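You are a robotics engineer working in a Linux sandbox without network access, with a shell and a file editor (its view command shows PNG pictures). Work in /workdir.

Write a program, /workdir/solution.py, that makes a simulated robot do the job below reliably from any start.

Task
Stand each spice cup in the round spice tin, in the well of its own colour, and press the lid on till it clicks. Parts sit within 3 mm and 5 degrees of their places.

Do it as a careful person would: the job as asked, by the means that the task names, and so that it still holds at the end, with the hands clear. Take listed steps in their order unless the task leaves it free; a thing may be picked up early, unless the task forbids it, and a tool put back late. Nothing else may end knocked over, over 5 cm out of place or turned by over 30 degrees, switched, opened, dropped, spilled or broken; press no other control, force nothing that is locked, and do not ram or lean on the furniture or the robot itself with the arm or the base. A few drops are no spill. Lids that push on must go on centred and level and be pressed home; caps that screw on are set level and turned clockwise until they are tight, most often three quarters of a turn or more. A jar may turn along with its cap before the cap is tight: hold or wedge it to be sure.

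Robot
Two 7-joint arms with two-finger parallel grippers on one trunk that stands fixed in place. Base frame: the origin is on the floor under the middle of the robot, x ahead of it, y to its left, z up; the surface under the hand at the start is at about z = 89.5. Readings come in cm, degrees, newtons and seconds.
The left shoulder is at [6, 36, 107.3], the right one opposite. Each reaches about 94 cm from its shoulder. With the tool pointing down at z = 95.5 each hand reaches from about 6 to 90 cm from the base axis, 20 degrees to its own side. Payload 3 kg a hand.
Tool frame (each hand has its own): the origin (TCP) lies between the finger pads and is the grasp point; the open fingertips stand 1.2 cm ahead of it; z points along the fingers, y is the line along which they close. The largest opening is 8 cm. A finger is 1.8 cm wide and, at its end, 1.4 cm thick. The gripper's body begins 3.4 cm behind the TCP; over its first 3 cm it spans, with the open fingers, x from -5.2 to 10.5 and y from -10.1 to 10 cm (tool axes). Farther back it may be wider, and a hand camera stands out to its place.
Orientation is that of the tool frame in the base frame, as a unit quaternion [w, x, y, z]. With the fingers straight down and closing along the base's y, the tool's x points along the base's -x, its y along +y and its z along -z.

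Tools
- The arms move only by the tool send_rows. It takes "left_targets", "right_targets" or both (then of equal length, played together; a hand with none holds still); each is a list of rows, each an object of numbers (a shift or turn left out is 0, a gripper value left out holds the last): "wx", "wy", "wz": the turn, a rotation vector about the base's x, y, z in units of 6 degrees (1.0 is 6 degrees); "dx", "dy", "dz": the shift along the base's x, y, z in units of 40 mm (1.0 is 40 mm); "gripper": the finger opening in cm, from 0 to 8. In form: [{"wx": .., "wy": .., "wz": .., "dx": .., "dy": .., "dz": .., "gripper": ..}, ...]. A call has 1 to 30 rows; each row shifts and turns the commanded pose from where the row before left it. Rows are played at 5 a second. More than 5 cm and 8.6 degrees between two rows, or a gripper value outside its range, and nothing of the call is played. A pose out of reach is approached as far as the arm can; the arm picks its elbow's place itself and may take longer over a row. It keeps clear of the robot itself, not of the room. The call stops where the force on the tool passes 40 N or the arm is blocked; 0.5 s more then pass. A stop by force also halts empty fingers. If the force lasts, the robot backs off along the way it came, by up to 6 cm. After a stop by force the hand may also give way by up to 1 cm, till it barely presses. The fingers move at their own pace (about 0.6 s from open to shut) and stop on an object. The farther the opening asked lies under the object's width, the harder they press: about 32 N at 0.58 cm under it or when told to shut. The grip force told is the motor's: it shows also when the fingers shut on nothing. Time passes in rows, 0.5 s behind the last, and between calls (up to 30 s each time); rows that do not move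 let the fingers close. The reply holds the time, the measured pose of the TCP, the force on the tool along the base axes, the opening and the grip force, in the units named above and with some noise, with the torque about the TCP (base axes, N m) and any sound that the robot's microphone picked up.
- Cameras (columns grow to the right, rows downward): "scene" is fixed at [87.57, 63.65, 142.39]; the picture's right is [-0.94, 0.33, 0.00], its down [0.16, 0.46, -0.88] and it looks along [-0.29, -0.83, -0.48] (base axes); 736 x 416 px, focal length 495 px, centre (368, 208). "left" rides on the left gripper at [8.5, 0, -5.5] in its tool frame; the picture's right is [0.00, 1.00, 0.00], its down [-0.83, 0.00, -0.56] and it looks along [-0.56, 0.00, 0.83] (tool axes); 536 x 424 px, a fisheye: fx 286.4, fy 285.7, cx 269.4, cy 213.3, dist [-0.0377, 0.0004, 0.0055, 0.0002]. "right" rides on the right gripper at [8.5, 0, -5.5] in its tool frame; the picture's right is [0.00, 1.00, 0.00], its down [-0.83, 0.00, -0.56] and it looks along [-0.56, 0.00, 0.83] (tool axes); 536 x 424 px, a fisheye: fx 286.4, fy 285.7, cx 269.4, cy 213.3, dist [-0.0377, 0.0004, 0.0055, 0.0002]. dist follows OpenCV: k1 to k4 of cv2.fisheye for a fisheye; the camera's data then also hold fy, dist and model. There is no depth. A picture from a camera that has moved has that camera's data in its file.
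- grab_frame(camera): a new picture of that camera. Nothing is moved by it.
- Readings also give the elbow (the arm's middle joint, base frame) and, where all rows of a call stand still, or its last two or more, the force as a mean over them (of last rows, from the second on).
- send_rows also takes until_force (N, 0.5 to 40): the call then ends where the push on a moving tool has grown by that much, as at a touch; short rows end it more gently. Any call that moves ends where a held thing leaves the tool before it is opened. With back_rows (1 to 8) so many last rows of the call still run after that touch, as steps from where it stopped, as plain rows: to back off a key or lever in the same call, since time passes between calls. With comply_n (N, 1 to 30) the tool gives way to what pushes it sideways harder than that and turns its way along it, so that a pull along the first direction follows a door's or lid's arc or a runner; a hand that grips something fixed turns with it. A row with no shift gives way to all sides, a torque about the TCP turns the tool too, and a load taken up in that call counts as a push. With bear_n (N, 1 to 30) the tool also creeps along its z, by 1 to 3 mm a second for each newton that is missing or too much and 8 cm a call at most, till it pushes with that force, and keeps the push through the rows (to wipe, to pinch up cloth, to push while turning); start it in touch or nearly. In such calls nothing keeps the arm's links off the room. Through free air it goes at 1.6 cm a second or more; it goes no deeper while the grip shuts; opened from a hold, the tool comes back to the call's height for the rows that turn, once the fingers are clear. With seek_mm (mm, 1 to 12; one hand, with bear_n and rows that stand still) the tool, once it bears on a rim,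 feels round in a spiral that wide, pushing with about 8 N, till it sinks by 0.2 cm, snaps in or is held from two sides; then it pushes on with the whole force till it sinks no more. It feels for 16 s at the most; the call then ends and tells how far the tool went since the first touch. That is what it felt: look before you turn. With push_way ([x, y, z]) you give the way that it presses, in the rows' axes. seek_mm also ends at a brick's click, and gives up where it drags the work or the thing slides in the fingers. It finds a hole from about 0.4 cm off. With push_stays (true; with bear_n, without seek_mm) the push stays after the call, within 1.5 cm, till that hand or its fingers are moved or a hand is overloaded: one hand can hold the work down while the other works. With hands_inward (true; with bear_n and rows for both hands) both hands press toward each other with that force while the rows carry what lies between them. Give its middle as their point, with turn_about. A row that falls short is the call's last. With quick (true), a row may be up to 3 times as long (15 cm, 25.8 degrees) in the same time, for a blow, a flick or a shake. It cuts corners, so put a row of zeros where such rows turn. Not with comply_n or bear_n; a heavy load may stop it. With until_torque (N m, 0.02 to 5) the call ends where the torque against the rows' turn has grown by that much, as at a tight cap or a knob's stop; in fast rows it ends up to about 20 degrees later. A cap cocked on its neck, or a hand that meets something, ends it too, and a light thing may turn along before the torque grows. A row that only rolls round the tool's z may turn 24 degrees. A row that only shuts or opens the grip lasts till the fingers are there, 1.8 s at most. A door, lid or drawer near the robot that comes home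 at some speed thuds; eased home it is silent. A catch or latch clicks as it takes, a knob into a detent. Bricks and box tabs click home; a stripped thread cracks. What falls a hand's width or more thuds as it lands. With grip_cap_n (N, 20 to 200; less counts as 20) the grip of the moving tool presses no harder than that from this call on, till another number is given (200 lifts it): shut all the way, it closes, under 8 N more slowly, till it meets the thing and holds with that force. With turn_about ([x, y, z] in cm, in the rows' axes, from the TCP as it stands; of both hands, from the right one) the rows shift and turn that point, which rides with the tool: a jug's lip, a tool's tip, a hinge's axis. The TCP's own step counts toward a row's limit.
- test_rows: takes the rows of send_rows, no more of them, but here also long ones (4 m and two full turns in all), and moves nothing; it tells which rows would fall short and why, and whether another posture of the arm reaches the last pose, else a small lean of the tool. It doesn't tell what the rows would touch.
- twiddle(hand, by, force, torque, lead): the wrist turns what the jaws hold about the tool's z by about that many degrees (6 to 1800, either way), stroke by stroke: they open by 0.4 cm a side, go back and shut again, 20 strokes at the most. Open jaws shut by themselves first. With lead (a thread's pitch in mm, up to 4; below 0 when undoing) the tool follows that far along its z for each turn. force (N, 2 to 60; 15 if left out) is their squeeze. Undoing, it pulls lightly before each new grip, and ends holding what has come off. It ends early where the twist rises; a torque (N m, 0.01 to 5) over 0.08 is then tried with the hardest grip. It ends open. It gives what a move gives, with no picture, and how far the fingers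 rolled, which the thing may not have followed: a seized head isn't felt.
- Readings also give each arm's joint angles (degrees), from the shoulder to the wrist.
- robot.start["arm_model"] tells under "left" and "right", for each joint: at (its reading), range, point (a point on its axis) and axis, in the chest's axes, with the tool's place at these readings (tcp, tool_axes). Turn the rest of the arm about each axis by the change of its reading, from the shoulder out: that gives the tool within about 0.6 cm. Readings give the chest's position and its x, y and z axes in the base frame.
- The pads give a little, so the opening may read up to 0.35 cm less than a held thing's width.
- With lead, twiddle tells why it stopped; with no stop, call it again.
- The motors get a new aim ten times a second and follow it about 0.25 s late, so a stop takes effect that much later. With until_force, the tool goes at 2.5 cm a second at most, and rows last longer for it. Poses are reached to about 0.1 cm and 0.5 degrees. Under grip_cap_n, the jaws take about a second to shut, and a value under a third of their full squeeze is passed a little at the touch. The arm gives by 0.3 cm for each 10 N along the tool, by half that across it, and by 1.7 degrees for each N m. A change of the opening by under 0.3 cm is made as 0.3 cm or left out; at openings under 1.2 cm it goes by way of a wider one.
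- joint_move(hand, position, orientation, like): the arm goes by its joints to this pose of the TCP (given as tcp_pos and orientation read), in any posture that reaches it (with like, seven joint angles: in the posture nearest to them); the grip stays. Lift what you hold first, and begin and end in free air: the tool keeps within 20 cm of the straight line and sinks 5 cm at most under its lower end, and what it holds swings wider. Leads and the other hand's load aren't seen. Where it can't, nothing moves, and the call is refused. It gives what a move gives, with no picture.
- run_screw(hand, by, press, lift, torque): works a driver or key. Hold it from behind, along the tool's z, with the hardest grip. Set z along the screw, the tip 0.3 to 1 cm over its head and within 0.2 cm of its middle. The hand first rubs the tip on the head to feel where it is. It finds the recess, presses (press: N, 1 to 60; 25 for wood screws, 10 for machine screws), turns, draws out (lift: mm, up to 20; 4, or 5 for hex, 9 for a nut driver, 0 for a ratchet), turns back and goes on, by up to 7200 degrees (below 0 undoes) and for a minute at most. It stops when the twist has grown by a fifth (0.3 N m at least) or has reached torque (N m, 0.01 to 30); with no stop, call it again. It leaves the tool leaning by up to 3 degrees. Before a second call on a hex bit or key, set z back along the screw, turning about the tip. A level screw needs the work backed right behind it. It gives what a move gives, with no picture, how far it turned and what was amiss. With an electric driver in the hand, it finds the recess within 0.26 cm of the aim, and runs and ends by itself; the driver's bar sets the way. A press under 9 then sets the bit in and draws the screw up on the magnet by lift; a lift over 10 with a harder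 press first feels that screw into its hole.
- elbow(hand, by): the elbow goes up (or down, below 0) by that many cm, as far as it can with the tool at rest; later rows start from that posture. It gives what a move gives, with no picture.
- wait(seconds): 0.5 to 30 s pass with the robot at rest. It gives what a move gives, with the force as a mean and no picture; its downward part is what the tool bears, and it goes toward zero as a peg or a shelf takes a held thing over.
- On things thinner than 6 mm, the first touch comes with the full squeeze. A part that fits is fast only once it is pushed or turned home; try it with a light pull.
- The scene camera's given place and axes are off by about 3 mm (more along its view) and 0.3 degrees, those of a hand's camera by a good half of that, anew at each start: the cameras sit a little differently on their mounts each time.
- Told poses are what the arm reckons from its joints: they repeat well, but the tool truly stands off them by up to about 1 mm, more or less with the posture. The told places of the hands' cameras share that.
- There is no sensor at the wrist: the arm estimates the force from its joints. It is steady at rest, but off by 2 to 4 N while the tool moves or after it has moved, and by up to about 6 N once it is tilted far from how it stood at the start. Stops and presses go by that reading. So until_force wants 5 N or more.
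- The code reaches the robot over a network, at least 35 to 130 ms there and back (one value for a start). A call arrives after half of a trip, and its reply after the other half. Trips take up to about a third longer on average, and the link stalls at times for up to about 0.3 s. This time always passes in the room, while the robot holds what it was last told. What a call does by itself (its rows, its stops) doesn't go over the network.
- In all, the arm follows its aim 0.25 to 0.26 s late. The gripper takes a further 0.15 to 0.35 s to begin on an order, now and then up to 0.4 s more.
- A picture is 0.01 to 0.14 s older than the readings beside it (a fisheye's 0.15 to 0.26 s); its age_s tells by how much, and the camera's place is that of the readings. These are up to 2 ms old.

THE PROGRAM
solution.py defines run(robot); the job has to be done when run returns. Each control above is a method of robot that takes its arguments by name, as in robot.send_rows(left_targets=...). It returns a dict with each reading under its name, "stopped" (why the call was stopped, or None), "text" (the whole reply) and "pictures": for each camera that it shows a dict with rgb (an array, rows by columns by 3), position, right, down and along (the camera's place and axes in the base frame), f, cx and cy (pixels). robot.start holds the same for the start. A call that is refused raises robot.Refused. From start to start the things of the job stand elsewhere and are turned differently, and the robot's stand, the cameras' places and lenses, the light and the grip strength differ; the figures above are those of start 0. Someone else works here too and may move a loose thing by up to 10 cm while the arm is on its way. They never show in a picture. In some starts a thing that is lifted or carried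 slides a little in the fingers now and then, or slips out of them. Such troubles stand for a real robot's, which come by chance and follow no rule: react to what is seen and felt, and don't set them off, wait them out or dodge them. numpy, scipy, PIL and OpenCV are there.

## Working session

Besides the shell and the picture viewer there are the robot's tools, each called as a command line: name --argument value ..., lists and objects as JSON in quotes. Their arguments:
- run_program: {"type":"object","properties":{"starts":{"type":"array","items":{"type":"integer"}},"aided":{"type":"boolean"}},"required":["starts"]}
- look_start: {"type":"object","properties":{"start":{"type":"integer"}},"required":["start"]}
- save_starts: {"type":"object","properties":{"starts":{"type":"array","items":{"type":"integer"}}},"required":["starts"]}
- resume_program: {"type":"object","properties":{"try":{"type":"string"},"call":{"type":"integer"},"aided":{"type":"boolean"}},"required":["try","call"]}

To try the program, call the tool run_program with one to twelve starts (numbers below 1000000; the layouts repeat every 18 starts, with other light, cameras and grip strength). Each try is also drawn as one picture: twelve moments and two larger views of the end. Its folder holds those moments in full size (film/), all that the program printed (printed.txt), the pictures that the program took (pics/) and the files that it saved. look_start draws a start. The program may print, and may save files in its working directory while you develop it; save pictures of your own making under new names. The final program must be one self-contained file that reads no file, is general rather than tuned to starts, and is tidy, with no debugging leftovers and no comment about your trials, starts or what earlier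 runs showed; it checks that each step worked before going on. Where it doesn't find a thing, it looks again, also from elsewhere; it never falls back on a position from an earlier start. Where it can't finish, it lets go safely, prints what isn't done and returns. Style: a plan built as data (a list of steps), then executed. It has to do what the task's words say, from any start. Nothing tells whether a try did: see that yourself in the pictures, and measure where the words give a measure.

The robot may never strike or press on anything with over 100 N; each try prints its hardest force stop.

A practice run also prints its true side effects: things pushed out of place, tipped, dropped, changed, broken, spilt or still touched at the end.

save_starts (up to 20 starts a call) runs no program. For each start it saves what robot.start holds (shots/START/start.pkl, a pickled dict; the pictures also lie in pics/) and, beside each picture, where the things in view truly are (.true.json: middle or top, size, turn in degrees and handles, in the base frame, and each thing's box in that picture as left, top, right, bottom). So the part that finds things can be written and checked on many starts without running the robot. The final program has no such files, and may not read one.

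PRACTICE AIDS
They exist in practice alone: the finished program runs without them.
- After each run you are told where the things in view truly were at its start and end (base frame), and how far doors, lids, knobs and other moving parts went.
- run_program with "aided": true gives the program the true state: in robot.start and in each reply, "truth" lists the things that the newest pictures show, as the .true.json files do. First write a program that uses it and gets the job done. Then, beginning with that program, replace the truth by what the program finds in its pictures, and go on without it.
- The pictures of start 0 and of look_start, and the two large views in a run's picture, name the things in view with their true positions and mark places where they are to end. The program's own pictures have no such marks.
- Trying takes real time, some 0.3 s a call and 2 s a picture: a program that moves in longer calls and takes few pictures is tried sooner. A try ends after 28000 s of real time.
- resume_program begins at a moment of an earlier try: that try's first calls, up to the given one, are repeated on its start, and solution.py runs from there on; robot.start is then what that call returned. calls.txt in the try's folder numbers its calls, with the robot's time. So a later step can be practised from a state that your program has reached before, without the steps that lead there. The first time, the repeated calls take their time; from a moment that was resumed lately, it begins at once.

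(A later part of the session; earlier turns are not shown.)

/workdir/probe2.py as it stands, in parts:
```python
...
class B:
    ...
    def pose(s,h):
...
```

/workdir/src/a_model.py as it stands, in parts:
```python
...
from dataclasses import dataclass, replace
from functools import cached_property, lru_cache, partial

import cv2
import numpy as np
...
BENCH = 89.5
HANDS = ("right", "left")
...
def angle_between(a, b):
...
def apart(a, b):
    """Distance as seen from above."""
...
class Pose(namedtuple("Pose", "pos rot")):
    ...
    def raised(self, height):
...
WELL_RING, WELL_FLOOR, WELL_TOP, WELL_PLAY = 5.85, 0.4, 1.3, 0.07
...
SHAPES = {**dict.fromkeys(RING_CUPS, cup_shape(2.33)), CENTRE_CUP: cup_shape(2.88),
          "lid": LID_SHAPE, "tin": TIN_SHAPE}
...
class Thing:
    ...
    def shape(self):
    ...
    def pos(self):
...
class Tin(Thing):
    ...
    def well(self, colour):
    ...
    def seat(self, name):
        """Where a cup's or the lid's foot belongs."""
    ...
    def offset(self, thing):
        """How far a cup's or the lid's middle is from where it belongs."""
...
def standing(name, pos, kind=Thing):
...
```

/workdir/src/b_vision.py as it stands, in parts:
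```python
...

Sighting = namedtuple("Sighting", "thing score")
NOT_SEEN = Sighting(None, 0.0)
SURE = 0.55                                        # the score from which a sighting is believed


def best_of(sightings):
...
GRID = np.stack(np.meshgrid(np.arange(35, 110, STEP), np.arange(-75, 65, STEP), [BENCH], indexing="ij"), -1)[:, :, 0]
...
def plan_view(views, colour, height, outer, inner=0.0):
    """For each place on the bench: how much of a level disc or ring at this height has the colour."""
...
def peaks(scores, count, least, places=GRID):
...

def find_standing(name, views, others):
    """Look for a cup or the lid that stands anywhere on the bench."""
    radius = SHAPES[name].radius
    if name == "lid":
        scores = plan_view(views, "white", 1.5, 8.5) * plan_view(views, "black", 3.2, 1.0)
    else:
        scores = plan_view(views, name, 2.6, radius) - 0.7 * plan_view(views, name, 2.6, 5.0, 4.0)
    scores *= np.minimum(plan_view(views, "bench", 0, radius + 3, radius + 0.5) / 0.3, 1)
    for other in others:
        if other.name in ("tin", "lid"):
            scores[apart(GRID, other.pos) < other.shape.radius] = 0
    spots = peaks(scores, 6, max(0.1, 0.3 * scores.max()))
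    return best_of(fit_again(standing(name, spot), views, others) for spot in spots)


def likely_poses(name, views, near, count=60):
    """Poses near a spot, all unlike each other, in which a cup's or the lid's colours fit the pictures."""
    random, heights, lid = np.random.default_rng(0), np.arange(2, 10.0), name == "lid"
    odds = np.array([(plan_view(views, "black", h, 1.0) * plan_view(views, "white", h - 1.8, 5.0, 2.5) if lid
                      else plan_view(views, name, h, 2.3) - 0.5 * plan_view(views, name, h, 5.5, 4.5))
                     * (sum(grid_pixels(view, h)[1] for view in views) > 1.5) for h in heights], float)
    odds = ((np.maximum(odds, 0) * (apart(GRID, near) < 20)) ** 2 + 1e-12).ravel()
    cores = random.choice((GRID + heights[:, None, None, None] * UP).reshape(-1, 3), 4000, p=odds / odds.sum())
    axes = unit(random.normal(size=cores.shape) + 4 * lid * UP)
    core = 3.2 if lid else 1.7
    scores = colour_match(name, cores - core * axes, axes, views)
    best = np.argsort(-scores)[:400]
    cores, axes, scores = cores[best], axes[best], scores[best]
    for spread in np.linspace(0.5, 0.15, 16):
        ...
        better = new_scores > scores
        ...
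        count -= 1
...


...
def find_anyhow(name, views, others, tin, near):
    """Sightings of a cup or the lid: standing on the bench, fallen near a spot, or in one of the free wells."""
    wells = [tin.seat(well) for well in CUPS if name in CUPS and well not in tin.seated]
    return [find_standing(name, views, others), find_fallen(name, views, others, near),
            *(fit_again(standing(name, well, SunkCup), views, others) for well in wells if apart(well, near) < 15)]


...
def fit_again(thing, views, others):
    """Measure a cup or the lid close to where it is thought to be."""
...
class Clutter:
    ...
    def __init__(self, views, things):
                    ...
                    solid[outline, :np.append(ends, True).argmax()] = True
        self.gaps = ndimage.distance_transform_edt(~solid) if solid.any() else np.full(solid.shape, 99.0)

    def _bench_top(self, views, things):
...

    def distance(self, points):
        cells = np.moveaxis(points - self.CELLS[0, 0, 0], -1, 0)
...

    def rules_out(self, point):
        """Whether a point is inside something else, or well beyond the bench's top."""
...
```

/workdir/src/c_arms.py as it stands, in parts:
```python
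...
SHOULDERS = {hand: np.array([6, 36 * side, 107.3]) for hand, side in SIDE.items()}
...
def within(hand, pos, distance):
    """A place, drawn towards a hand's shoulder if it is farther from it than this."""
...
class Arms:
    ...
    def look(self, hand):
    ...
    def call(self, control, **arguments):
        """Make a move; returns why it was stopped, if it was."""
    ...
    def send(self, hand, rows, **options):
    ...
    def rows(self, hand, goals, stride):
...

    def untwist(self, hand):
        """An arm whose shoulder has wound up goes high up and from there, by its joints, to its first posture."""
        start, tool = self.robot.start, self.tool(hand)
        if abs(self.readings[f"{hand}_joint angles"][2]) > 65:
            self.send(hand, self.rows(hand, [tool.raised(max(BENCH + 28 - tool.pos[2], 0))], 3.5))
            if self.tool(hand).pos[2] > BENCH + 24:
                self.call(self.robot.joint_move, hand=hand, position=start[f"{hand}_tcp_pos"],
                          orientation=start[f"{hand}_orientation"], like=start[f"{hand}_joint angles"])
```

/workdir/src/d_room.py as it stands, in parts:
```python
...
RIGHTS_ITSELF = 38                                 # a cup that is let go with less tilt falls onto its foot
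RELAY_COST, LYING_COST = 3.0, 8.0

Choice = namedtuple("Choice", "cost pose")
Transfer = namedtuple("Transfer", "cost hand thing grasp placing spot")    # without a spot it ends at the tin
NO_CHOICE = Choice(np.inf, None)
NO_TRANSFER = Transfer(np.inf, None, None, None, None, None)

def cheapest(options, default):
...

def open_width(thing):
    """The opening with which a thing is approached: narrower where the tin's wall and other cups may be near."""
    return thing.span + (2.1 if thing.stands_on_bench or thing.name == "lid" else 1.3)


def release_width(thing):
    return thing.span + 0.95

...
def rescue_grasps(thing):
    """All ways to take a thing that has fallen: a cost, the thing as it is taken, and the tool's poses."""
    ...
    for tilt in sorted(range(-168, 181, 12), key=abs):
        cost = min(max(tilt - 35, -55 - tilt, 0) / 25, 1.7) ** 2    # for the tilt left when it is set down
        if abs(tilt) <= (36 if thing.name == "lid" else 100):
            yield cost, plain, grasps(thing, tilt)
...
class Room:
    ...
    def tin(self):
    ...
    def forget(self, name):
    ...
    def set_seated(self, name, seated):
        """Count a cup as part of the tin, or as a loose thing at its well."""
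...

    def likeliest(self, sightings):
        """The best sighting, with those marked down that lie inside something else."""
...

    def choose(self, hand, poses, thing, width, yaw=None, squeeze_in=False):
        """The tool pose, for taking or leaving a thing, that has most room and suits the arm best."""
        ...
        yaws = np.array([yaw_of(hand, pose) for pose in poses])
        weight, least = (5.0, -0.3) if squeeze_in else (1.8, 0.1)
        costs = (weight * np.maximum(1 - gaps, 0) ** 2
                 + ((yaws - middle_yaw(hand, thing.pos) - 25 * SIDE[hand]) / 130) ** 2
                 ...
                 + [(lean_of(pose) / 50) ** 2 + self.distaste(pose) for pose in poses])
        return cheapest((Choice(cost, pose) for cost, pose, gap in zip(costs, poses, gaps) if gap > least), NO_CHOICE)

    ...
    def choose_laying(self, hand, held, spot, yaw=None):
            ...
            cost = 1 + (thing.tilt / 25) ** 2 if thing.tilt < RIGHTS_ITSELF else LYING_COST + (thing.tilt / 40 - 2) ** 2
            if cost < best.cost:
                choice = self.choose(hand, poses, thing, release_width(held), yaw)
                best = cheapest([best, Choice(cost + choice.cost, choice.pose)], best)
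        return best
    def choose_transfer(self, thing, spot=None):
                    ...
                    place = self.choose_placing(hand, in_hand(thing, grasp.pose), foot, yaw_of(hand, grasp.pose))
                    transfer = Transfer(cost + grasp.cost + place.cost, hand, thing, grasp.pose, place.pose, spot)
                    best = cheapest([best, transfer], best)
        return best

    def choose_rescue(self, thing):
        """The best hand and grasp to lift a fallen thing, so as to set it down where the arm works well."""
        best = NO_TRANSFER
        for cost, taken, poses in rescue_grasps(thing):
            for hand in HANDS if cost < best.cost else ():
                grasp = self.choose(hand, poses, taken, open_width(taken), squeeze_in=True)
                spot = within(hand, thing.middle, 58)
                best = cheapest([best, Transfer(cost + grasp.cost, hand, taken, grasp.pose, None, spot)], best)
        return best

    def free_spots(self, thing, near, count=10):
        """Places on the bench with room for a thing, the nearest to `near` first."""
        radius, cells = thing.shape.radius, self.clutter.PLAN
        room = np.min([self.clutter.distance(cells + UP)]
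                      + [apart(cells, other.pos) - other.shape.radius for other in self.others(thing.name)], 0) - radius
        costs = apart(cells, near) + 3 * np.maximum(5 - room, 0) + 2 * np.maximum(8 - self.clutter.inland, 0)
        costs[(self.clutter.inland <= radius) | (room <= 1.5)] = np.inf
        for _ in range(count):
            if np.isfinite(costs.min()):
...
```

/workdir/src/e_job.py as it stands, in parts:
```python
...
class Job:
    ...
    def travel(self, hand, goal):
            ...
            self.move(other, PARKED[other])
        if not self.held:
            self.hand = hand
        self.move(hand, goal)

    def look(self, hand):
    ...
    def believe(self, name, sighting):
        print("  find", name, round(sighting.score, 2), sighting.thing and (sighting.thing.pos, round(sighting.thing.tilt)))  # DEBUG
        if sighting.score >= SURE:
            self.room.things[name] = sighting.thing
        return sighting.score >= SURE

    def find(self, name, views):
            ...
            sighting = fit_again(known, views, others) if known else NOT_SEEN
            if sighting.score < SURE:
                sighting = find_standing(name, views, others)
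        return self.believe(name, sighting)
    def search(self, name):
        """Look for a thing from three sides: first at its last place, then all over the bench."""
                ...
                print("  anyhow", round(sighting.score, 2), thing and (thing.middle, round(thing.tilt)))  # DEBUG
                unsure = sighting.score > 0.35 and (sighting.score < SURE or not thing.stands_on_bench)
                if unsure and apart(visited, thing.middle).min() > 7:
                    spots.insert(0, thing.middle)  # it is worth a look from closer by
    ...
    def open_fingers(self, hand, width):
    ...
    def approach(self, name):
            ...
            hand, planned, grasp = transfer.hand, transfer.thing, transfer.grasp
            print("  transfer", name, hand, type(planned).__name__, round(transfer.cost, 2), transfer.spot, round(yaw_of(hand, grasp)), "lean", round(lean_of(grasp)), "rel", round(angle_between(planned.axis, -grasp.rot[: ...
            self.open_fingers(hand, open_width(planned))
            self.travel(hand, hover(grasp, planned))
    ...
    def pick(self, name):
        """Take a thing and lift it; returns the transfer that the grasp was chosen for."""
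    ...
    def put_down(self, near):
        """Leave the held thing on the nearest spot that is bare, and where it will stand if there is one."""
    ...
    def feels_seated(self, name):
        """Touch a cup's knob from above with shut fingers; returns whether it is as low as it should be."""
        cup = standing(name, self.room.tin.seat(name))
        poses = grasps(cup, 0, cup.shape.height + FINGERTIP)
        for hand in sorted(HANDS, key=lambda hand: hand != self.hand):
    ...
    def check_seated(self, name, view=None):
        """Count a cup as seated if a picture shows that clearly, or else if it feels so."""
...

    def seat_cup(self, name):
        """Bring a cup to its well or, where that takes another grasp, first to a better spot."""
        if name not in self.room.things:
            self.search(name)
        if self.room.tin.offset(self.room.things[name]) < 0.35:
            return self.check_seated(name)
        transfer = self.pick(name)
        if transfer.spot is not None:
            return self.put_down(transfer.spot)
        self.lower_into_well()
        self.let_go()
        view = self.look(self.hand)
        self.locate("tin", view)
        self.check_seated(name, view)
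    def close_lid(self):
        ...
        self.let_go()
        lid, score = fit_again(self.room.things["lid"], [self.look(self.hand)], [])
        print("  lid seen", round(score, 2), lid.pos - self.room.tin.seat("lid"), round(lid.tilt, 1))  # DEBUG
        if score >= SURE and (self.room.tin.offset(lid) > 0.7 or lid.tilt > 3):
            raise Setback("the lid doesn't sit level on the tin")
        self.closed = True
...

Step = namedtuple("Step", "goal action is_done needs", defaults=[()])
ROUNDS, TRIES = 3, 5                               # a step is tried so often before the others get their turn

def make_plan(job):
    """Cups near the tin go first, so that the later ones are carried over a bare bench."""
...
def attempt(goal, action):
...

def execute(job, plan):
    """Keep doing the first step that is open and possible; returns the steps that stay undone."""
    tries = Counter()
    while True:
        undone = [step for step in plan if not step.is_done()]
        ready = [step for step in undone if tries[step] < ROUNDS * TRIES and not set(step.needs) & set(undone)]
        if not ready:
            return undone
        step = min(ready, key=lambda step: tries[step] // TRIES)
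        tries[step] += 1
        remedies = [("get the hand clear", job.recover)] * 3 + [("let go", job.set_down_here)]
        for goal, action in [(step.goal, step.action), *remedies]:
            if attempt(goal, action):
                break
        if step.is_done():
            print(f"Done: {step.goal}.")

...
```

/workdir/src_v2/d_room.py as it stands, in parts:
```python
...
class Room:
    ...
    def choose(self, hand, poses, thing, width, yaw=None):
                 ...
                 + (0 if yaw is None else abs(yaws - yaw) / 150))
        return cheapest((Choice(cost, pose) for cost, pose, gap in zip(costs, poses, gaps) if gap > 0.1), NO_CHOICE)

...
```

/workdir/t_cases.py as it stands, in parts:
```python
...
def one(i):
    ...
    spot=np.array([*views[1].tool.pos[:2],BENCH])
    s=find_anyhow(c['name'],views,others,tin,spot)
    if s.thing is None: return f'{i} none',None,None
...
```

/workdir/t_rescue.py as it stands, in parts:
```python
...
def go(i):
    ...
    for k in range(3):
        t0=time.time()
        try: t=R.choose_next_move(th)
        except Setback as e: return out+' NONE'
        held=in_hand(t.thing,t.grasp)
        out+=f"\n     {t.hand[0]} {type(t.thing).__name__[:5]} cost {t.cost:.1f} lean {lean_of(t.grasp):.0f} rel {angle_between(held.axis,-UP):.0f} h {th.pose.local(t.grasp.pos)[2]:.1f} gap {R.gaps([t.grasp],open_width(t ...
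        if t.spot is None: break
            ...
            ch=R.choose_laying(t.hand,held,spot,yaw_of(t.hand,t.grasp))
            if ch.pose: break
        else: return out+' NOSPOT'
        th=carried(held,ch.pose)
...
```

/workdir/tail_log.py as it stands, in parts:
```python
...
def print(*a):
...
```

View /workdir/view/show.png

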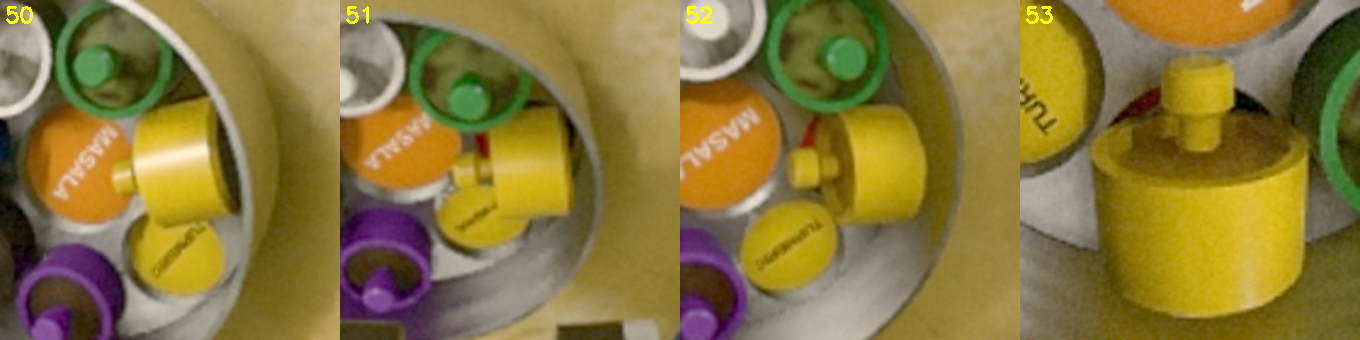

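```bash
cd /workdir && python - <<'E'
def sub(path, old, new):
    s=open(path).read(); assert s.count(old)==1,(path,old,s.count(old)); open(path,'w').write(s.replace(old,new))
def between(path, a, b, new):
    s=open(path).read(); i=s.index(a); j=s.index(b,i) if b else len(s); open(path,'w').write(s[:i]+new+s[j:])
A,B,C,D,J='src/a_model.py','src/b_vision.py','src/c_arms.py','src/d_room.py','src/e_job.py'
# vision
sub(B,'SURE = 0.55                                        # the score from which a sighting is believed\n',
      'SURE = 0.52                                        # the score from which a sighting is believed\nNEAR = 18                                          # how far round a spot a thing is looked for\n')
between(B,'def find_standing','def likely_poses','''def find_standing(name, views, others, near=None):
    """Look for a cup or the lid that stands on the bench, anywhere or near a spot."""
    radius = SHAPES[name].radius
    if name == "lid":
        scores = plan_view(views, "white", 1.5, 8.5) * plan_view(views, "black", 3.2, 1.0)
    else:
        scores = plan_view(views, name, 2.6, radius) - 0.7 * plan_view(views, name, 2.6, 5.0, 4.0)
    scores *= np.minimum(plan_view(views, "bench", 0, radius + 3, radius + 0.5) / 0.3, 1)
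    if near is not None:
        scores[apart(GRID, near) > NEAR] = 0
    for other in others:
        if other.name in ("tin", "lid") and other.stands_on_bench:
            scores[apart(GRID, other.pos) < other.shape.radius + radius - 1.2] = 0
    spots = peaks(scores, 6, max(0.1, 0.3 * scores.max()))
    sightings = [fit_again(standing(name, spot), views, others) for spot in spots]
    return best_of(sighting for sighting, spot in zip(sightings, spots) if apart(sighting.thing.pos, spot) < 2)


''')
sub(B,'(apart(GRID, near) < 20)','(apart(GRID, near) < NEAR)')
sub(B,'[find_standing(name, views, others), find_fallen','[find_standing(name, views, others, near), find_fallen')
sub(B,'if apart(well, near) < 15)]','if apart(well, near) < NEAR)]')
sub(B,'''        self.gaps = ndimage.distance_transform_edt(~solid) if solid.any() else np.full(solid.shape, 99.0)
''','''        self._fill(solid)

    def _fill(self, solid):
        self.gaps = ndimage.distance_transform_edt(~solid) if solid.any() else np.full(solid.shape, 99.0)
''')
open(B,'a').write('''
    def give_up(self, thing):
        """What was taken for something else has turned out to be this thing."""
        self._fill((self.gaps == 0) & (apart(self.CELLS, thing.pos) > thing.shape.radius + 2))
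''')
# arms
between(C,'    def untwist',None,'''    def untwist(self, hand):
        """An arm whose shoulder has wound up goes high up and from there, by its joints, to its first posture."""
        start, tool = self.robot.start, self.tool(hand)
        if abs(self.readings[f"{hand}_joint angles"][2]) > 55:
            self.send(hand, self.rows(hand, [tool.raised(max(BENCH + 28 - tool.pos[2], 0))], 3.5))
            if self.tool(hand).pos[2] > BENCH + 21:
                self.call(self.robot.joint_move, hand=hand, position=start[f"{hand}_tcp_pos"],
                          orientation=start[f"{hand}_orientation"], like=start[f"{hand}_joint angles"])
''')
# room
sub(D,'RELAY_COST, LYING_COST = 3.0, 8.0\n','RELAY_COST, LYING_COST, CRAMPED_COST = 3.0, 8.0, 8.5\n')
sub(D,'''"cost hand thing grasp placing spot")    # without a spot it ends at the tin''','''"cost hand thing width grasp placing spot")    # with no spot it ends at the tin''')
sub(D,'Transfer(np.inf, None, None, None, None, None)','Transfer(np.inf, *[None] * 6)')
between(D,'def open_width','def release_width','''def open_width(thing):
    return thing.span + 2.1


''')
between(D,'    def likeliest','    def distance','''    def place(self, thing):
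        self.things[thing.name] = thing
        if self.clutter and thing.stands_on_bench and self.clutter.rules_out(thing.middle):
            self.clutter.give_up(thing)

    def likeliest(self, sightings):
        """The best sighting, with those marked down that have a fallen thing inside something else."""
        def doubt(thing):
            return 0.3 if self.clutter and not thing.stands_on_bench and self.clutter.rules_out(thing.middle) else 0
        return best_of(Sighting(thing, score - doubt(thing)) for thing, score in sightings if thing)

''')
sub(D,'yaw=None, squeeze_in=False):','yaw=None, care=1.8):')
sub(D,'''        weight, least = (5.0, -0.3) if squeeze_in else (1.8, 0.1)
        costs = (weight *''','''        costs = (care *''')
sub(D,'if gap > least)','if gap > 0.1)')
sub(D,'''                    transfer = Transfer(cost + grasp.cost + place.cost, hand, thing, grasp.pose, place.pose, spot)
''','''                    transfer = Transfer(cost + grasp.cost + place.cost, hand, thing, open_width(thing),
                                        grasp.pose, place.pose, spot)
''')
between(D,'    def choose_rescue','    def free_spots','''    def choose_rescue(self, thing):
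        """The best hand and grasp to lift a fallen thing, so as to set it down where the arm works well."""
        best, options = NO_TRANSFER, list(rescue_grasps(thing))
        for (slack, risk), (cost, taken, poses), hand in product([(1.4, 0.0), (0.8, 2.0)], options, HANDS):
            if risk + cost < best.cost:
                grasp = self.choose(hand, poses, taken, taken.span + slack, care=5.0)
                transfer = Transfer(risk + cost + grasp.cost, hand, taken, taken.span + slack,
                                    grasp.pose, None, within(hand, thing.middle, 58))
                best = cheapest([best, transfer], best)
        return best

    def in_the_way(self, thing):
        """The seated cup that has to come out before the fingers get at a fallen one, if there is one."""
        gaps = {name: thing.distance(standing(name, self.tin.seat(name)).shell).min() for name in self.tin.seated}
        near = sorted((name for name in gaps if gaps[name] < 2.5), key=gaps.get)
        return near[0] if near and not thing.stands_on_bench and self.choose_rescue(thing).cost > CRAMPED_COST else None

''')
sub(A,'from functools import cached_property, lru_cache, partial\n','from functools import cached_property, lru_cache, partial\nfrom itertools import product\n')
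# job
sub(J,'''        if not self.held:
            self.hand = hand
''','''        if not self.held:
            self.hand = hand
            self.arms.untwist(hand)
''')
sub(J,'            self.room.things[name] = sighting.thing\n','            self.room.place(sighting.thing)\n')
sub(J,'sighting = find_standing(name, views, others)','sighting = find_standing(name, views, others, known and known.pos)')
sub(J,'self.room.gaps([grasp], open_width(planned), name))','self.room.gaps([grasp], transfer.width, name), round(transfer.width, 1))')
sub(J,'self.open_fingers(hand, open_width(planned))','self.open_fingers(hand, transfer.width)')
sub(J,'''        cup = standing(name, self.room.tin.seat(name))
        poses =''','''        cup = standing(name, [*self.room.tin.seat(name)[:2], BENCH + WELL_FLOOR])
        poses =''')
sub(J,'''    def seat_cup(self, name):
        """Bring a cup to its well or, where that takes another grasp, first to a better spot."""
        if name not in self.room.things:
            self.search(name)
        if self.room.tin.offset(self.room.things[name]) < 0.35:
            return self.check_seated(name)
''','''    def seat_cup(self, name):
        """Bring a cup to its well or, where that takes another grasp, first to a better spot."""
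        if name not in self.room.things:
            self.search(name)
        if self.room.tin.offset(self.room.things[name]) < 0.45 and self.room.things[name].tilt < 6:
            return self.check_seated(name)
        neighbour = self.room.in_the_way(self.room.things[name])
        if neighbour:
            print("  take out", neighbour)  # DEBUG
            self.room.set_seated(neighbour, False)
            self.put_down(self.pick(neighbour).spot)
            return self.room.forget(name)
''')
between(J,'Step = namedtuple','def make_plan','''class Step(namedtuple("Step", "goal action is_done needs", defaults=[()])):
    def is_open(self):
        return not self.is_done() and all(step.is_done() for step in self.needs)


TRIES, TURNS = 8, 3                                # tries in one turn of a step, and turns


''')
between(J,'def execute','def run','''def execute(job, plan):
    """Give the open steps their turns, in order, with a recovery after each setback; returns those left undone."""
    remedies = [("get the hand clear", job.recover)] * 3 + [("let go", job.set_down_here)]
    turns = Counter()
    while ready := [step for step in plan if step.is_open() and turns[step] < TURNS]:
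        step = min(ready, key=lambda step: turns[step])
        turns[step] += 1
        for _ in range(TRIES):
            if step.is_open():
                any(attempt(goal, action) for goal, action in [(step.goal, step.action), *remedies])
        if step.is_done():
            print(f"Done: {step.goal}.")
    return [step for step in plan if not step.is_done()]


''')
open('tail_inject.py','a').write('''
_search=Job.search
def _s(self,name):
    if self.arms.readings['clock']>1400: raise SystemError('test time is up')
    _search(self,name)
Job.search=_s
''')
s=open('t_rescue.py').read().replace('open_width(t.thing)','t.width').replace("        t0=time.time()\n        try:","        t0=time.time()\n        while nb:=R.in_the_way(th):\n            out+=' -'+nb; R.things['tin']=replace(R.tin,seated=R.tin.seated-{nb})\n        try:")
open('t_rescue.py','w').write(s)
E
python --version; export OMP_NUM_THREADS=1; python t_true.py | tail -14 | cut -c1-120; timeout 500 python t_rescue.py 2 5 7 10 11 14 22 23 24 25 26 29 30 34 35
```

```text
Python 3.13.15
22 orange  score 0.82 sup 0.78 col 0.87 d [-0.22 -0.11 -0.1 ] tilt 40/41 az -56 yaw -10.0 bottom 0.37
23 green   score 0.96 sup 0.92 col 0.99 d [ 0.11  0.2  -0.26] tilt 137/134 az 82 yaw 39.0 bottom -0.36
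24 black   score 0.73 sup 0.80 col 0.66 d [-0.14  0.24 -0.01] tilt 86/86 az 52 yaw -44.0 bottom 3.41
25 white   score 0.88 sup 0.93 col 0.83 d [ 0.    0.12 -0.07] tilt 89/90 az 130 yaw 40.0 bottom -0.02
26 lid     score 0.71 sup 0.65 col 0.79 d [ 0.04  0.23 -0.04] tilt 24/24 az -81 yaw 40.0 bottom 0.04
27 purple  score 0.85 sup 0.81 col 0.90 d [-0.26 -0.05 -0.09] tilt 13/13 az 69 yaw -174.0 bottom 0.37
28 blue    score 0.71 sup 0.70 col 0.72 d [-0.28 -0.1   0.07] tilt 2/0 az -53 yaw -132.0 bottom 0.36
29 black   score 0.66 sup 0.73 col 0.59 d [-0.26 -0.22 -0.1 ] tilt 92/90 az -36 yaw -126.0 bottom 0.25
30 orange  score 0.96 sup 0.94 col 0.99 d [-0.16 -0.08 -0.24] tilt 142/142 az 102 yaw -69.0 bottom -0.25
31 blue    score 0.84 sup 0.86 col 0.82 d [ 0.04  0.12 -0.05] tilt 90/90 az 139 yaw -130.0 bottom 0.02
32 blue    score 0.87 sup 0.85 col 0.90 d [-0.03 -0.05 -0.25] tilt 0/0 az -134 yaw -121.0 bottom -0.32
33 purple  score 0.82 sup 0.80 col 0.84 d [-0.06  0.08  0.04] tilt 0/0 az -137 yaw -109.0 bottom 1.28
34 yellow  score 0.63 sup 0.75 col 0.53 d [-0.25 -0.03 -0.11] tilt 86/90 az -116 yaw 156.0 bottom 0.11
35 red     score 0.85 sup 0.76 col 0.96 d [-0.15  0.01 -0.04] tilt 1/0 az -100 yaw 10.0 bottom 4.99
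 2 orange  tilt  70 r  1.6 z 3.5 seated 5 -blue
     r Clasp cost 7.5 lean 10 rel 72 h 2.5 gap 0.10 26.7s -> spot0 [ 76. -31.] cost 8.2 lean 0 tilt 72 0.4s
     r Clasp cost 1.4 lean 21 rel 72 h 1.8 gap 1.16 1.6s -> spot0 [ 76. -31.] cost 8.2 lean 0 tilt 72 0.6s
     r Clasp cost 1.4 lean 21 rel 72 h 1.8 gap 1.16 1.6s -> spot0 [ 76. -31.] cost 8.2 lean 0 tilt 72 0.6s
 5 blue    tilt 137 r  5.9 z 2.3 seated 1
     r Clasp cost 6.2 lean 19 rel 156 h 0.4 gap 0.34 16.9s -> spot0 [ 59. -11.] cost 10.3 lean 26 tilt 130 0.7s
     r Clasp cost 2.1 lean 21 rel 72 h 1.1 gap 0.66 2.7s -> spot0 [ 59. -11.] cost 4.2 lean 45 tilt 27 0.5s
 7 yellow  tilt 143 r  5.8 z 4.3 seated 2
     r Clasp cost 7.6 lean 14 rel 156 h 0.4 gap 0.17 28.3s -> spot0 [ 62. -10.] cost 9.6 lean 45 tilt 111 0.6s
     r Thing cost 2.7 lean 6 rel 84 h 4.9 gap 0.51 3.1s -> spot0 [ 60. -10.] cost 3.7 lean 55 tilt 29 0.4s
10 red     tilt  92 r 13.0 z 1.4 seated 1
     r Clasp cost 4.8 lean 8 rel 84 h 1.7 gap 0.50 5.6s -> spot0 [ 78. -25.] cost 8.2 lean 0 tilt 84 0.5s
     r Clasp cost 3.2 lean 6 rel 84 h 1.6 gap 0.92 1.8s -> spot0 [ 75. -31.] cost 8.4 lean 10 tilt 94 0.7s
     r Thing cost 1.9 lean 18 rel 72 h 4.8 gap 0.91 1.2s -> spot0 [ 75. -31.] cost 4.6 lean 55 tilt 17 0.8s
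11 blue    tilt  91 r  4.0 z 2.9 seated 1
     r Clasp cost 4.6 lean 7 rel 84 h 2.4 gap 0.41 10.5s -> spot0 [60. -5.] cost 4.3 lean 55 tilt 29 1.0s
14 orange  tilt  91 r  0.9 z 2.8 seated 3 -yellow
     r Clasp cost 6.3 lean 5 rel 96 h 1.5 gap 0.29 22.4s -> spot0 [ 75. -10.] cost 8.5 lean 10 tilt 86 0.3s
     r Clasp cost 3.8 lean 12 rel 96 h 0.9 gap 0.75 2.5s -> spot0 [ 75. -10.] cost 8.3 lean 0 tilt 96 0.3s
     r Clasp cost 3.6 lean 12 rel 96 h 1.5 gap 1.01 1.9s -> spot0 [ 75. -10.] cost 8.2 lean 0 tilt 96 0.2s
22 orange  tilt  40 r  0.3 z 3.9 seated 6
     r Thing cost 0.4 lean 7 rel 36 h 4.8 gap 1.31 7.9s -> spot0 [ 73. -10.] cost 0.8 lean 36 tilt 0 0.1s
23 green   tilt 137 r 16.9 z 1.8 seated 3
     r Clasp cost 3.3 lean 5 rel 132 h 1.6 gap 1.05 3.7s -> spot0 [ 60. -10.] cost 9.6 lean 26 tilt 106 0.7s
     l Clasp cost 3.7 lean 18 rel 108 h 0.9 gap 0.91 9.3s -> spot0 [60. -6.] cost 8.3 lean 18 tilt 90 0.4s
     r Clasp cost 2.8 lean 12 rel 84 h 1.7 gap 0.88 3.5s -> spot0 [60. -8.] cost 5.8 lean 55 tilt 29 0.7s
24 black   tilt  86 r  4.4 z 5.9 seated 6
     r Thing cost 3.1 lean 38 rel 48 h 4.8 gap 0.34 6.0s -> spot0 [ 62. -10.] cost 2.2 lean 26 tilt 22 0.6s
25 white   tilt  89 r 12.8 z 2.3 seated 7
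     l Thing cost 0.6 lean 17 rel 72 h 4.8 gap 0.94 2.1s -> spot0 [60. -5.] cost 3.1 lean 55 tilt 17 0.2s
26 lid     tilt  24 r 10.5 z 5.6 seated 8
     r Thing cost 0.2 lean 12 rel 24 h 3.6 gap 1.03 1.2s -> spot0 [ 68. -48.] cost 0.5 lean 24 tilt 0 0.1s
29 black   tilt  92 r  6.2 z 2.6 seated 6 -purple -blue NONE
30 orange  tilt 142 r 14.2 z 2.1 seated 6
     l Clasp cost 3.5 lean 10 rel 132 h 0.9 gap 1.38 3.7s -> spot0 [60.  1.] cost 8.7 lean 34 tilt 98 0.4s
     l Thing cost 0.6 lean 18 rel 72 h 4.8 gap 1.46 1.1s -> spot0 [60.  4.] cost 2.7 lean 55 tilt 17 0.3s
34 yellow  tilt  86 r  5.0 z 2.6 seated 5 -green
     r Thing cost 4.9 lean 2 rel 84 h 4.9 gap 0.16 15.1s -> spot0 [61. 10.] cost 4.1 lean 55 tilt 29 0.3s
35 red     tilt   1 r  5.4 z 7.5 seated 6
     r Thing cost 0.0 lean 1 rel 0 h 4.6 gap 3.06 2.7s -> spot0 [61. 10.] cost 0.0 lean 0 tilt 0 0.1s
```

```bash
cd /workdir && python - <<'E'
s=open('t_rescue.py').read()
s=s.replace("            if ch.pose: break\n        else: return out+' NOSPOT'","            if n==0: first=ch,spot\n            if ch.cost<LYING_COST: break\n        else: (ch,spot),n=first,0")
open('t_rescue.py','w').write(s)
E
export OMP_NUM_THREADS=1; timeout 300 python t_rescue.py 2 10 14 23; timeout 250 python t_cases.py 22 23 24 25 26 27 28 29 30 31 32 33 34 35 2>&1 | tail -3
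```

```text
 2 orange  tilt  70 r  1.6 z 3.5 seated 5 -blue
     r Clasp cost 7.5 lean 10 rel 72 h 2.5 gap 0.10 27.5s -> spot1 [ 78. -25.] cost 4.9 lean 45 tilt 27 0.6s
10 red     tilt  92 r 13.0 z 1.4 seated 1
     r Clasp cost 4.8 lean 8 rel 84 h 1.7 gap 0.50 6.2s -> spot0 [ 78. -25.] cost 8.2 lean 0 tilt 84 5.9s
     r Clasp cost 3.2 lean 6 rel 84 h 1.6 gap 0.92 1.6s -> spot0 [ 75. -31.] cost 8.4 lean 10 tilt 94 5.5s
     r Thing cost 1.9 lean 18 rel 72 h 4.8 gap 0.91 1.5s -> spot0 [ 75. -31.] cost 4.6 lean 55 tilt 17 0.9s
14 orange  tilt  91 r  0.9 z 2.8 seated 3 -yellow
     r Clasp cost 6.3 lean 5 rel 96 h 1.5 gap 0.29 16.7s -> spot0 [ 75. -10.] cost 8.5 lean 10 tilt 86 3.0s
     r Clasp cost 3.8 lean 12 rel 96 h 0.9 gap 0.75 2.6s -> spot0 [ 75. -10.] cost 8.3 lean 0 tilt 96 3.0s
     r Clasp cost 3.6 lean 12 rel 96 h 1.5 gap 1.01 2.5s -> spot0 [ 75. -10.] cost 8.2 lean 0 tilt 96 2.8s
23 green   tilt 137 r 16.9 z 1.8 seated 3
     r Clasp cost 3.3 lean 5 rel 132 h 1.6 gap 1.05 4.4s -> spot0 [ 60. -10.] cost 9.6 lean 26 tilt 106 7.1s
     l Clasp cost 3.7 lean 18 rel 108 h 0.9 gap 0.91 12.3s -> spot0 [60. -6.] cost 8.3 lean 18 tilt 90 6.0s
     r Clasp cost 2.8 lean 12 rel 84 h 1.7 gap 0.88 4.7s -> spot0 [60. -8.] cost 5.8 lean 55 tilt 29 0.8s
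    raise self._value
AttributeError: 'list' object has no attribute 'thing'
```

```bash
cd /workdir && python - <<'E'
def sub(path, old, new):
    s=open(path).read(); assert s.count(old)==1,(path,old,s.count(old)); open(path,'w').write(s.replace(old,new))
def between(path, a, b, new):
    s=open(path).read(); i=s.index(a); j=s.index(b,i) if b else len(s); open(path,'w').write(s[:i]+new+s[j:])
A,B,C,D,J='src/a_model.py','src/b_vision.py','src/c_arms.py','src/d_room.py','src/e_job.py'
sub(D,'''        cost = min(max(tilt - 35, -55 - tilt, 0) / 25, 1.7) ** 2    # for the tilt left when it is set down
''','''        left = max(tilt - 26, -55 - tilt, 0)       # its tilt when the hand leans as far as the bench lets it
        cost = (left / 25) ** 2 if left < RIGHTS_ITSELF else 3.5 + left / 100
''')
sub(D,'''            if cost < best.cost:
                choice = self.choose(hand, poses, thing, release_width(held), yaw)
''','''            if thing.tilt >= RIGHTS_ITSELF:        # it is easier to stand up later if its knob doesn't point away
                poses = [pose for pose in poses if angle_between(pose.rot @ held.axis, SHOULDERS[hand] - spot) < 100]
            if cost < best.cost:
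                choice = self.choose(hand, poses, thing, release_width(held), yaw)
''')
sub(D,'CRAMPED_COST = 3.0, 8.0, 8.5','CRAMPED_COST = 3.0, 8.0, 9.0')
sub('t_cases.py',"s=find_anyhow(c['name'],views,others,tin,spot)","s=best_of(find_anyhow(c['name'],views,others,tin,spot))")
E
export OMP_NUM_THREADS=1; timeout 400 python t_rescue.py 10 14 23 5 30; timeout 170 python t_cases.py 22 23 24 25 26 27 28 29 30 31 32 33 34 35 2>&1 | tail -14
```

```text
10 red     tilt  92 r 13.0 z 1.4 seated 1
     r Clasp cost 6.0 lean 8 rel 84 h 1.7 gap 0.50 6.2s -> spot0 [ 78. -25.] cost 9.2 lean 0 tilt 84 4.8s
     r Clasp cost 5.2 lean 12 rel 96 h 1.5 gap 0.88 3.3s -> spot0 [ 75. -31.] cost 8.4 lean 18 tilt 78 2.9s
     r Clasp cost 5.1 lean 12 rel 84 h 1.7 gap 0.88 3.2s -> spot0 [ 75. -31.] cost 8.4 lean 10 tilt 74 3.1s
14 orange  tilt  91 r  0.9 z 2.8 seated 3 -yellow
     r Clasp cost 7.6 lean 5 rel 96 h 1.5 gap 0.29 21.6s -> spot0 [ 75. -10.] cost 9.7 lean 10 tilt 106 2.2s
     r Clasp cost 5.2 lean 6 rel 84 h 2.4 gap 0.31 4.5s -> spot1 [60.  4.] cost 4.8 lean 55 tilt 29 0.7s
23 green   tilt 137 r 16.9 z 1.8 seated 3
     l Clasp cost 4.9 lean 9 rel 132 h 0.9 gap 1.17 4.0s -> spot0 [60. -6.] cost 8.8 lean 26 tilt 106 3.1s
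     l Thing cost 1.4 lean 6 rel 84 h 4.8 gap 1.03 2.5s -> spot0 [60. -6.] cost 3.7 lean 55 tilt 29 0.2s
 5 blue    tilt 137 r  5.9 z 2.3 seated 1
     r Clasp cost 7.8 lean 19 rel 156 h 0.4 gap 0.34 13.8s -> spot0 [ 59. -11.] cost 10.3 lean 26 tilt 130 3.1s
     r Clasp cost 2.1 lean 21 rel 72 h 1.1 gap 0.66 2.1s -> spot0 [ 59. -11.] cost 4.2 lean 45 tilt 27 0.3s
30 orange  tilt 142 r 14.2 z 2.1 seated 6
     l Clasp cost 4.8 lean 10 rel 132 h 0.9 gap 1.38 2.8s -> spot0 [60.  1.] cost 8.7 lean 34 tilt 98 2.8s
     l Thing cost 0.6 lean 18 rel 72 h 4.8 gap 1.46 1.1s -> spot0 [60.  4.] cost 2.7 lean 55 tilt 17 0.3s
22 orange  score 0.77 err 0.25 tilt 40/41 4.4s 
23 green   score 0.82 err 0.29 tilt 138/134 6.2s 
24 black   score 0.63 err 0.28 tilt 86/86 4.4s 
25 white   score 0.79 err 0.13 tilt 89/90 6.6s 
26 lid     score 0.67 err 0.23 tilt 24/24 7.1s 
27 purple  score 0.84 err 0.26 tilt 12/13 7.2s 
28 blue    score 0.73 err 0.26 tilt 1/0 3.8s 
29 black   score 0.56 err 0.34 tilt 92/90 4.0s 
30 orange  score 0.83 err 0.22 tilt 142/142 3.7s 
31 blue    score 0.75 err 0.13 tilt 90/90 4.4s 
32 blue    score 0.85 err 0.12 tilt 0/0 5.9s 
33 purple  score 0.79 err 0.10 tilt 0/0 4.1s 
34 yellow  score 0.53 err 0.25 tilt 86/90 4.6s 
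35 red     score 0.83 err 0.15 tilt 1/0 4.7s 
```

```bash
cd /workdir && python - <<'E'
def sub(path, old, new):
    s=open(path).read(); assert s.count(old)==1,(path,old,s.count(old)); open(path,'w').write(s.replace(old,new))
A,B,C,D,J='src/a_model.py','src/b_vision.py','src/c_arms.py','src/d_room.py','src/e_job.py'
sub(B,'''Sighting = namedtuple("Sighting", "thing score")
NOT_SEEN = Sighting(None, 0.0)
SURE = 0.52                                        # the score from which a sighting is believed
''','''class Sighting(namedtuple("Sighting", "thing score")):
    @property
    def is_sure(self):
        """A thing that has fallen is partly hidden more often, so less is asked of it."""
        return self.thing is not None and self.score >= (0.52 if self.thing.tilt < 6 else 0.46)


NOT_SEEN = Sighting(None, 0.0)
''')
sub(J,'''        if sighting.score >= SURE:
            self.room.place(sighting.thing)
        return sighting.score >= SURE
''','''        if sighting.is_sure:
            self.room.place(sighting.thing)
        return sighting.is_sure
''')
sub(J,'''            if sighting.score < SURE:
''','''            if not sighting.is_sure:
''')
sub(J,'''                unsure = sighting.score > 0.35 and (sighting.score < SURE or not thing.stands_on_bench)
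''','''                unsure = sighting.score > 0.35 and not (sighting.is_sure and thing.stands_on_bench)
''')
sub(J,'''        lid, score = fit_again(self.room.things["lid"], [self.look(self.hand)], [])
        print("  lid seen", round(score, 2), lid.pos - self.room.tin.seat("lid"), round(lid.tilt, 1))  # DEBUG
        if score >= SURE and (self.room.tin.offset(lid) > 0.7 or lid.tilt > 3):
''','''        seen = fit_again(self.room.things["lid"], [self.look(self.hand)], [])
        print("  lid seen", round(seen.score, 2), seen.thing.pos - self.room.tin.seat("lid"), round(seen.thing.tilt, 1))  # DEBUG
        if seen.is_sure and (self.room.tin.offset(seen.thing) > 0.7 or seen.thing.tilt > 3):
''')
sub(D,'near, count=10):','near, count=12):')
open('dev.py','a').write('SURE=0.52\n')
E
grep -n SURE src/*.py; python mk.py tail_log.py tail_inject.py; grep -E "lid|probe" runs/009_start2/trace.txt | sed 's/array//g' | cut -c1-140
```

```text
1680 lines
  find lid 0.83 (([ 65.89, -49.61,  89.46]), 0)
Done: find the tin, its lid and the cups.
  probe black 0.06
  transfer lid right Thing 0.02 None 10 lean 0 rel 0 gap [2.06]
  find lid 0.84 (([ 65.91, -49.67,  89.46]), 0)
  INJECT lid 10.1
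Trying to press the lid on: test drop.
  find lid 0.74 (([ 65.  , -35.81,  93.17]), 24)
  transfer lid right Thing 0.19 [ 64.   -36.59  95.01] 41 lean 20 rel 12 gap [1.]
  find lid 0.78 (([ 64.97, -35.82,  93.23]), 24)
  probe black 0.05
  transfer lid right Thing 0.02 None 10 lean 0 rel 0 gap [1.96]
  find lid 0.83 (([ 68.16, -48.01,  89.47]), 0)
  lid at [-0.05  0.05  0.14] 0.5 [-0.05  0.04  0.12]
  lid [-0.01  0.04 -0.15] ['heard: snap']
  lid seen 0.74 [-0.06  0.02  0.01] 0.8
Done: press the lid on.
```

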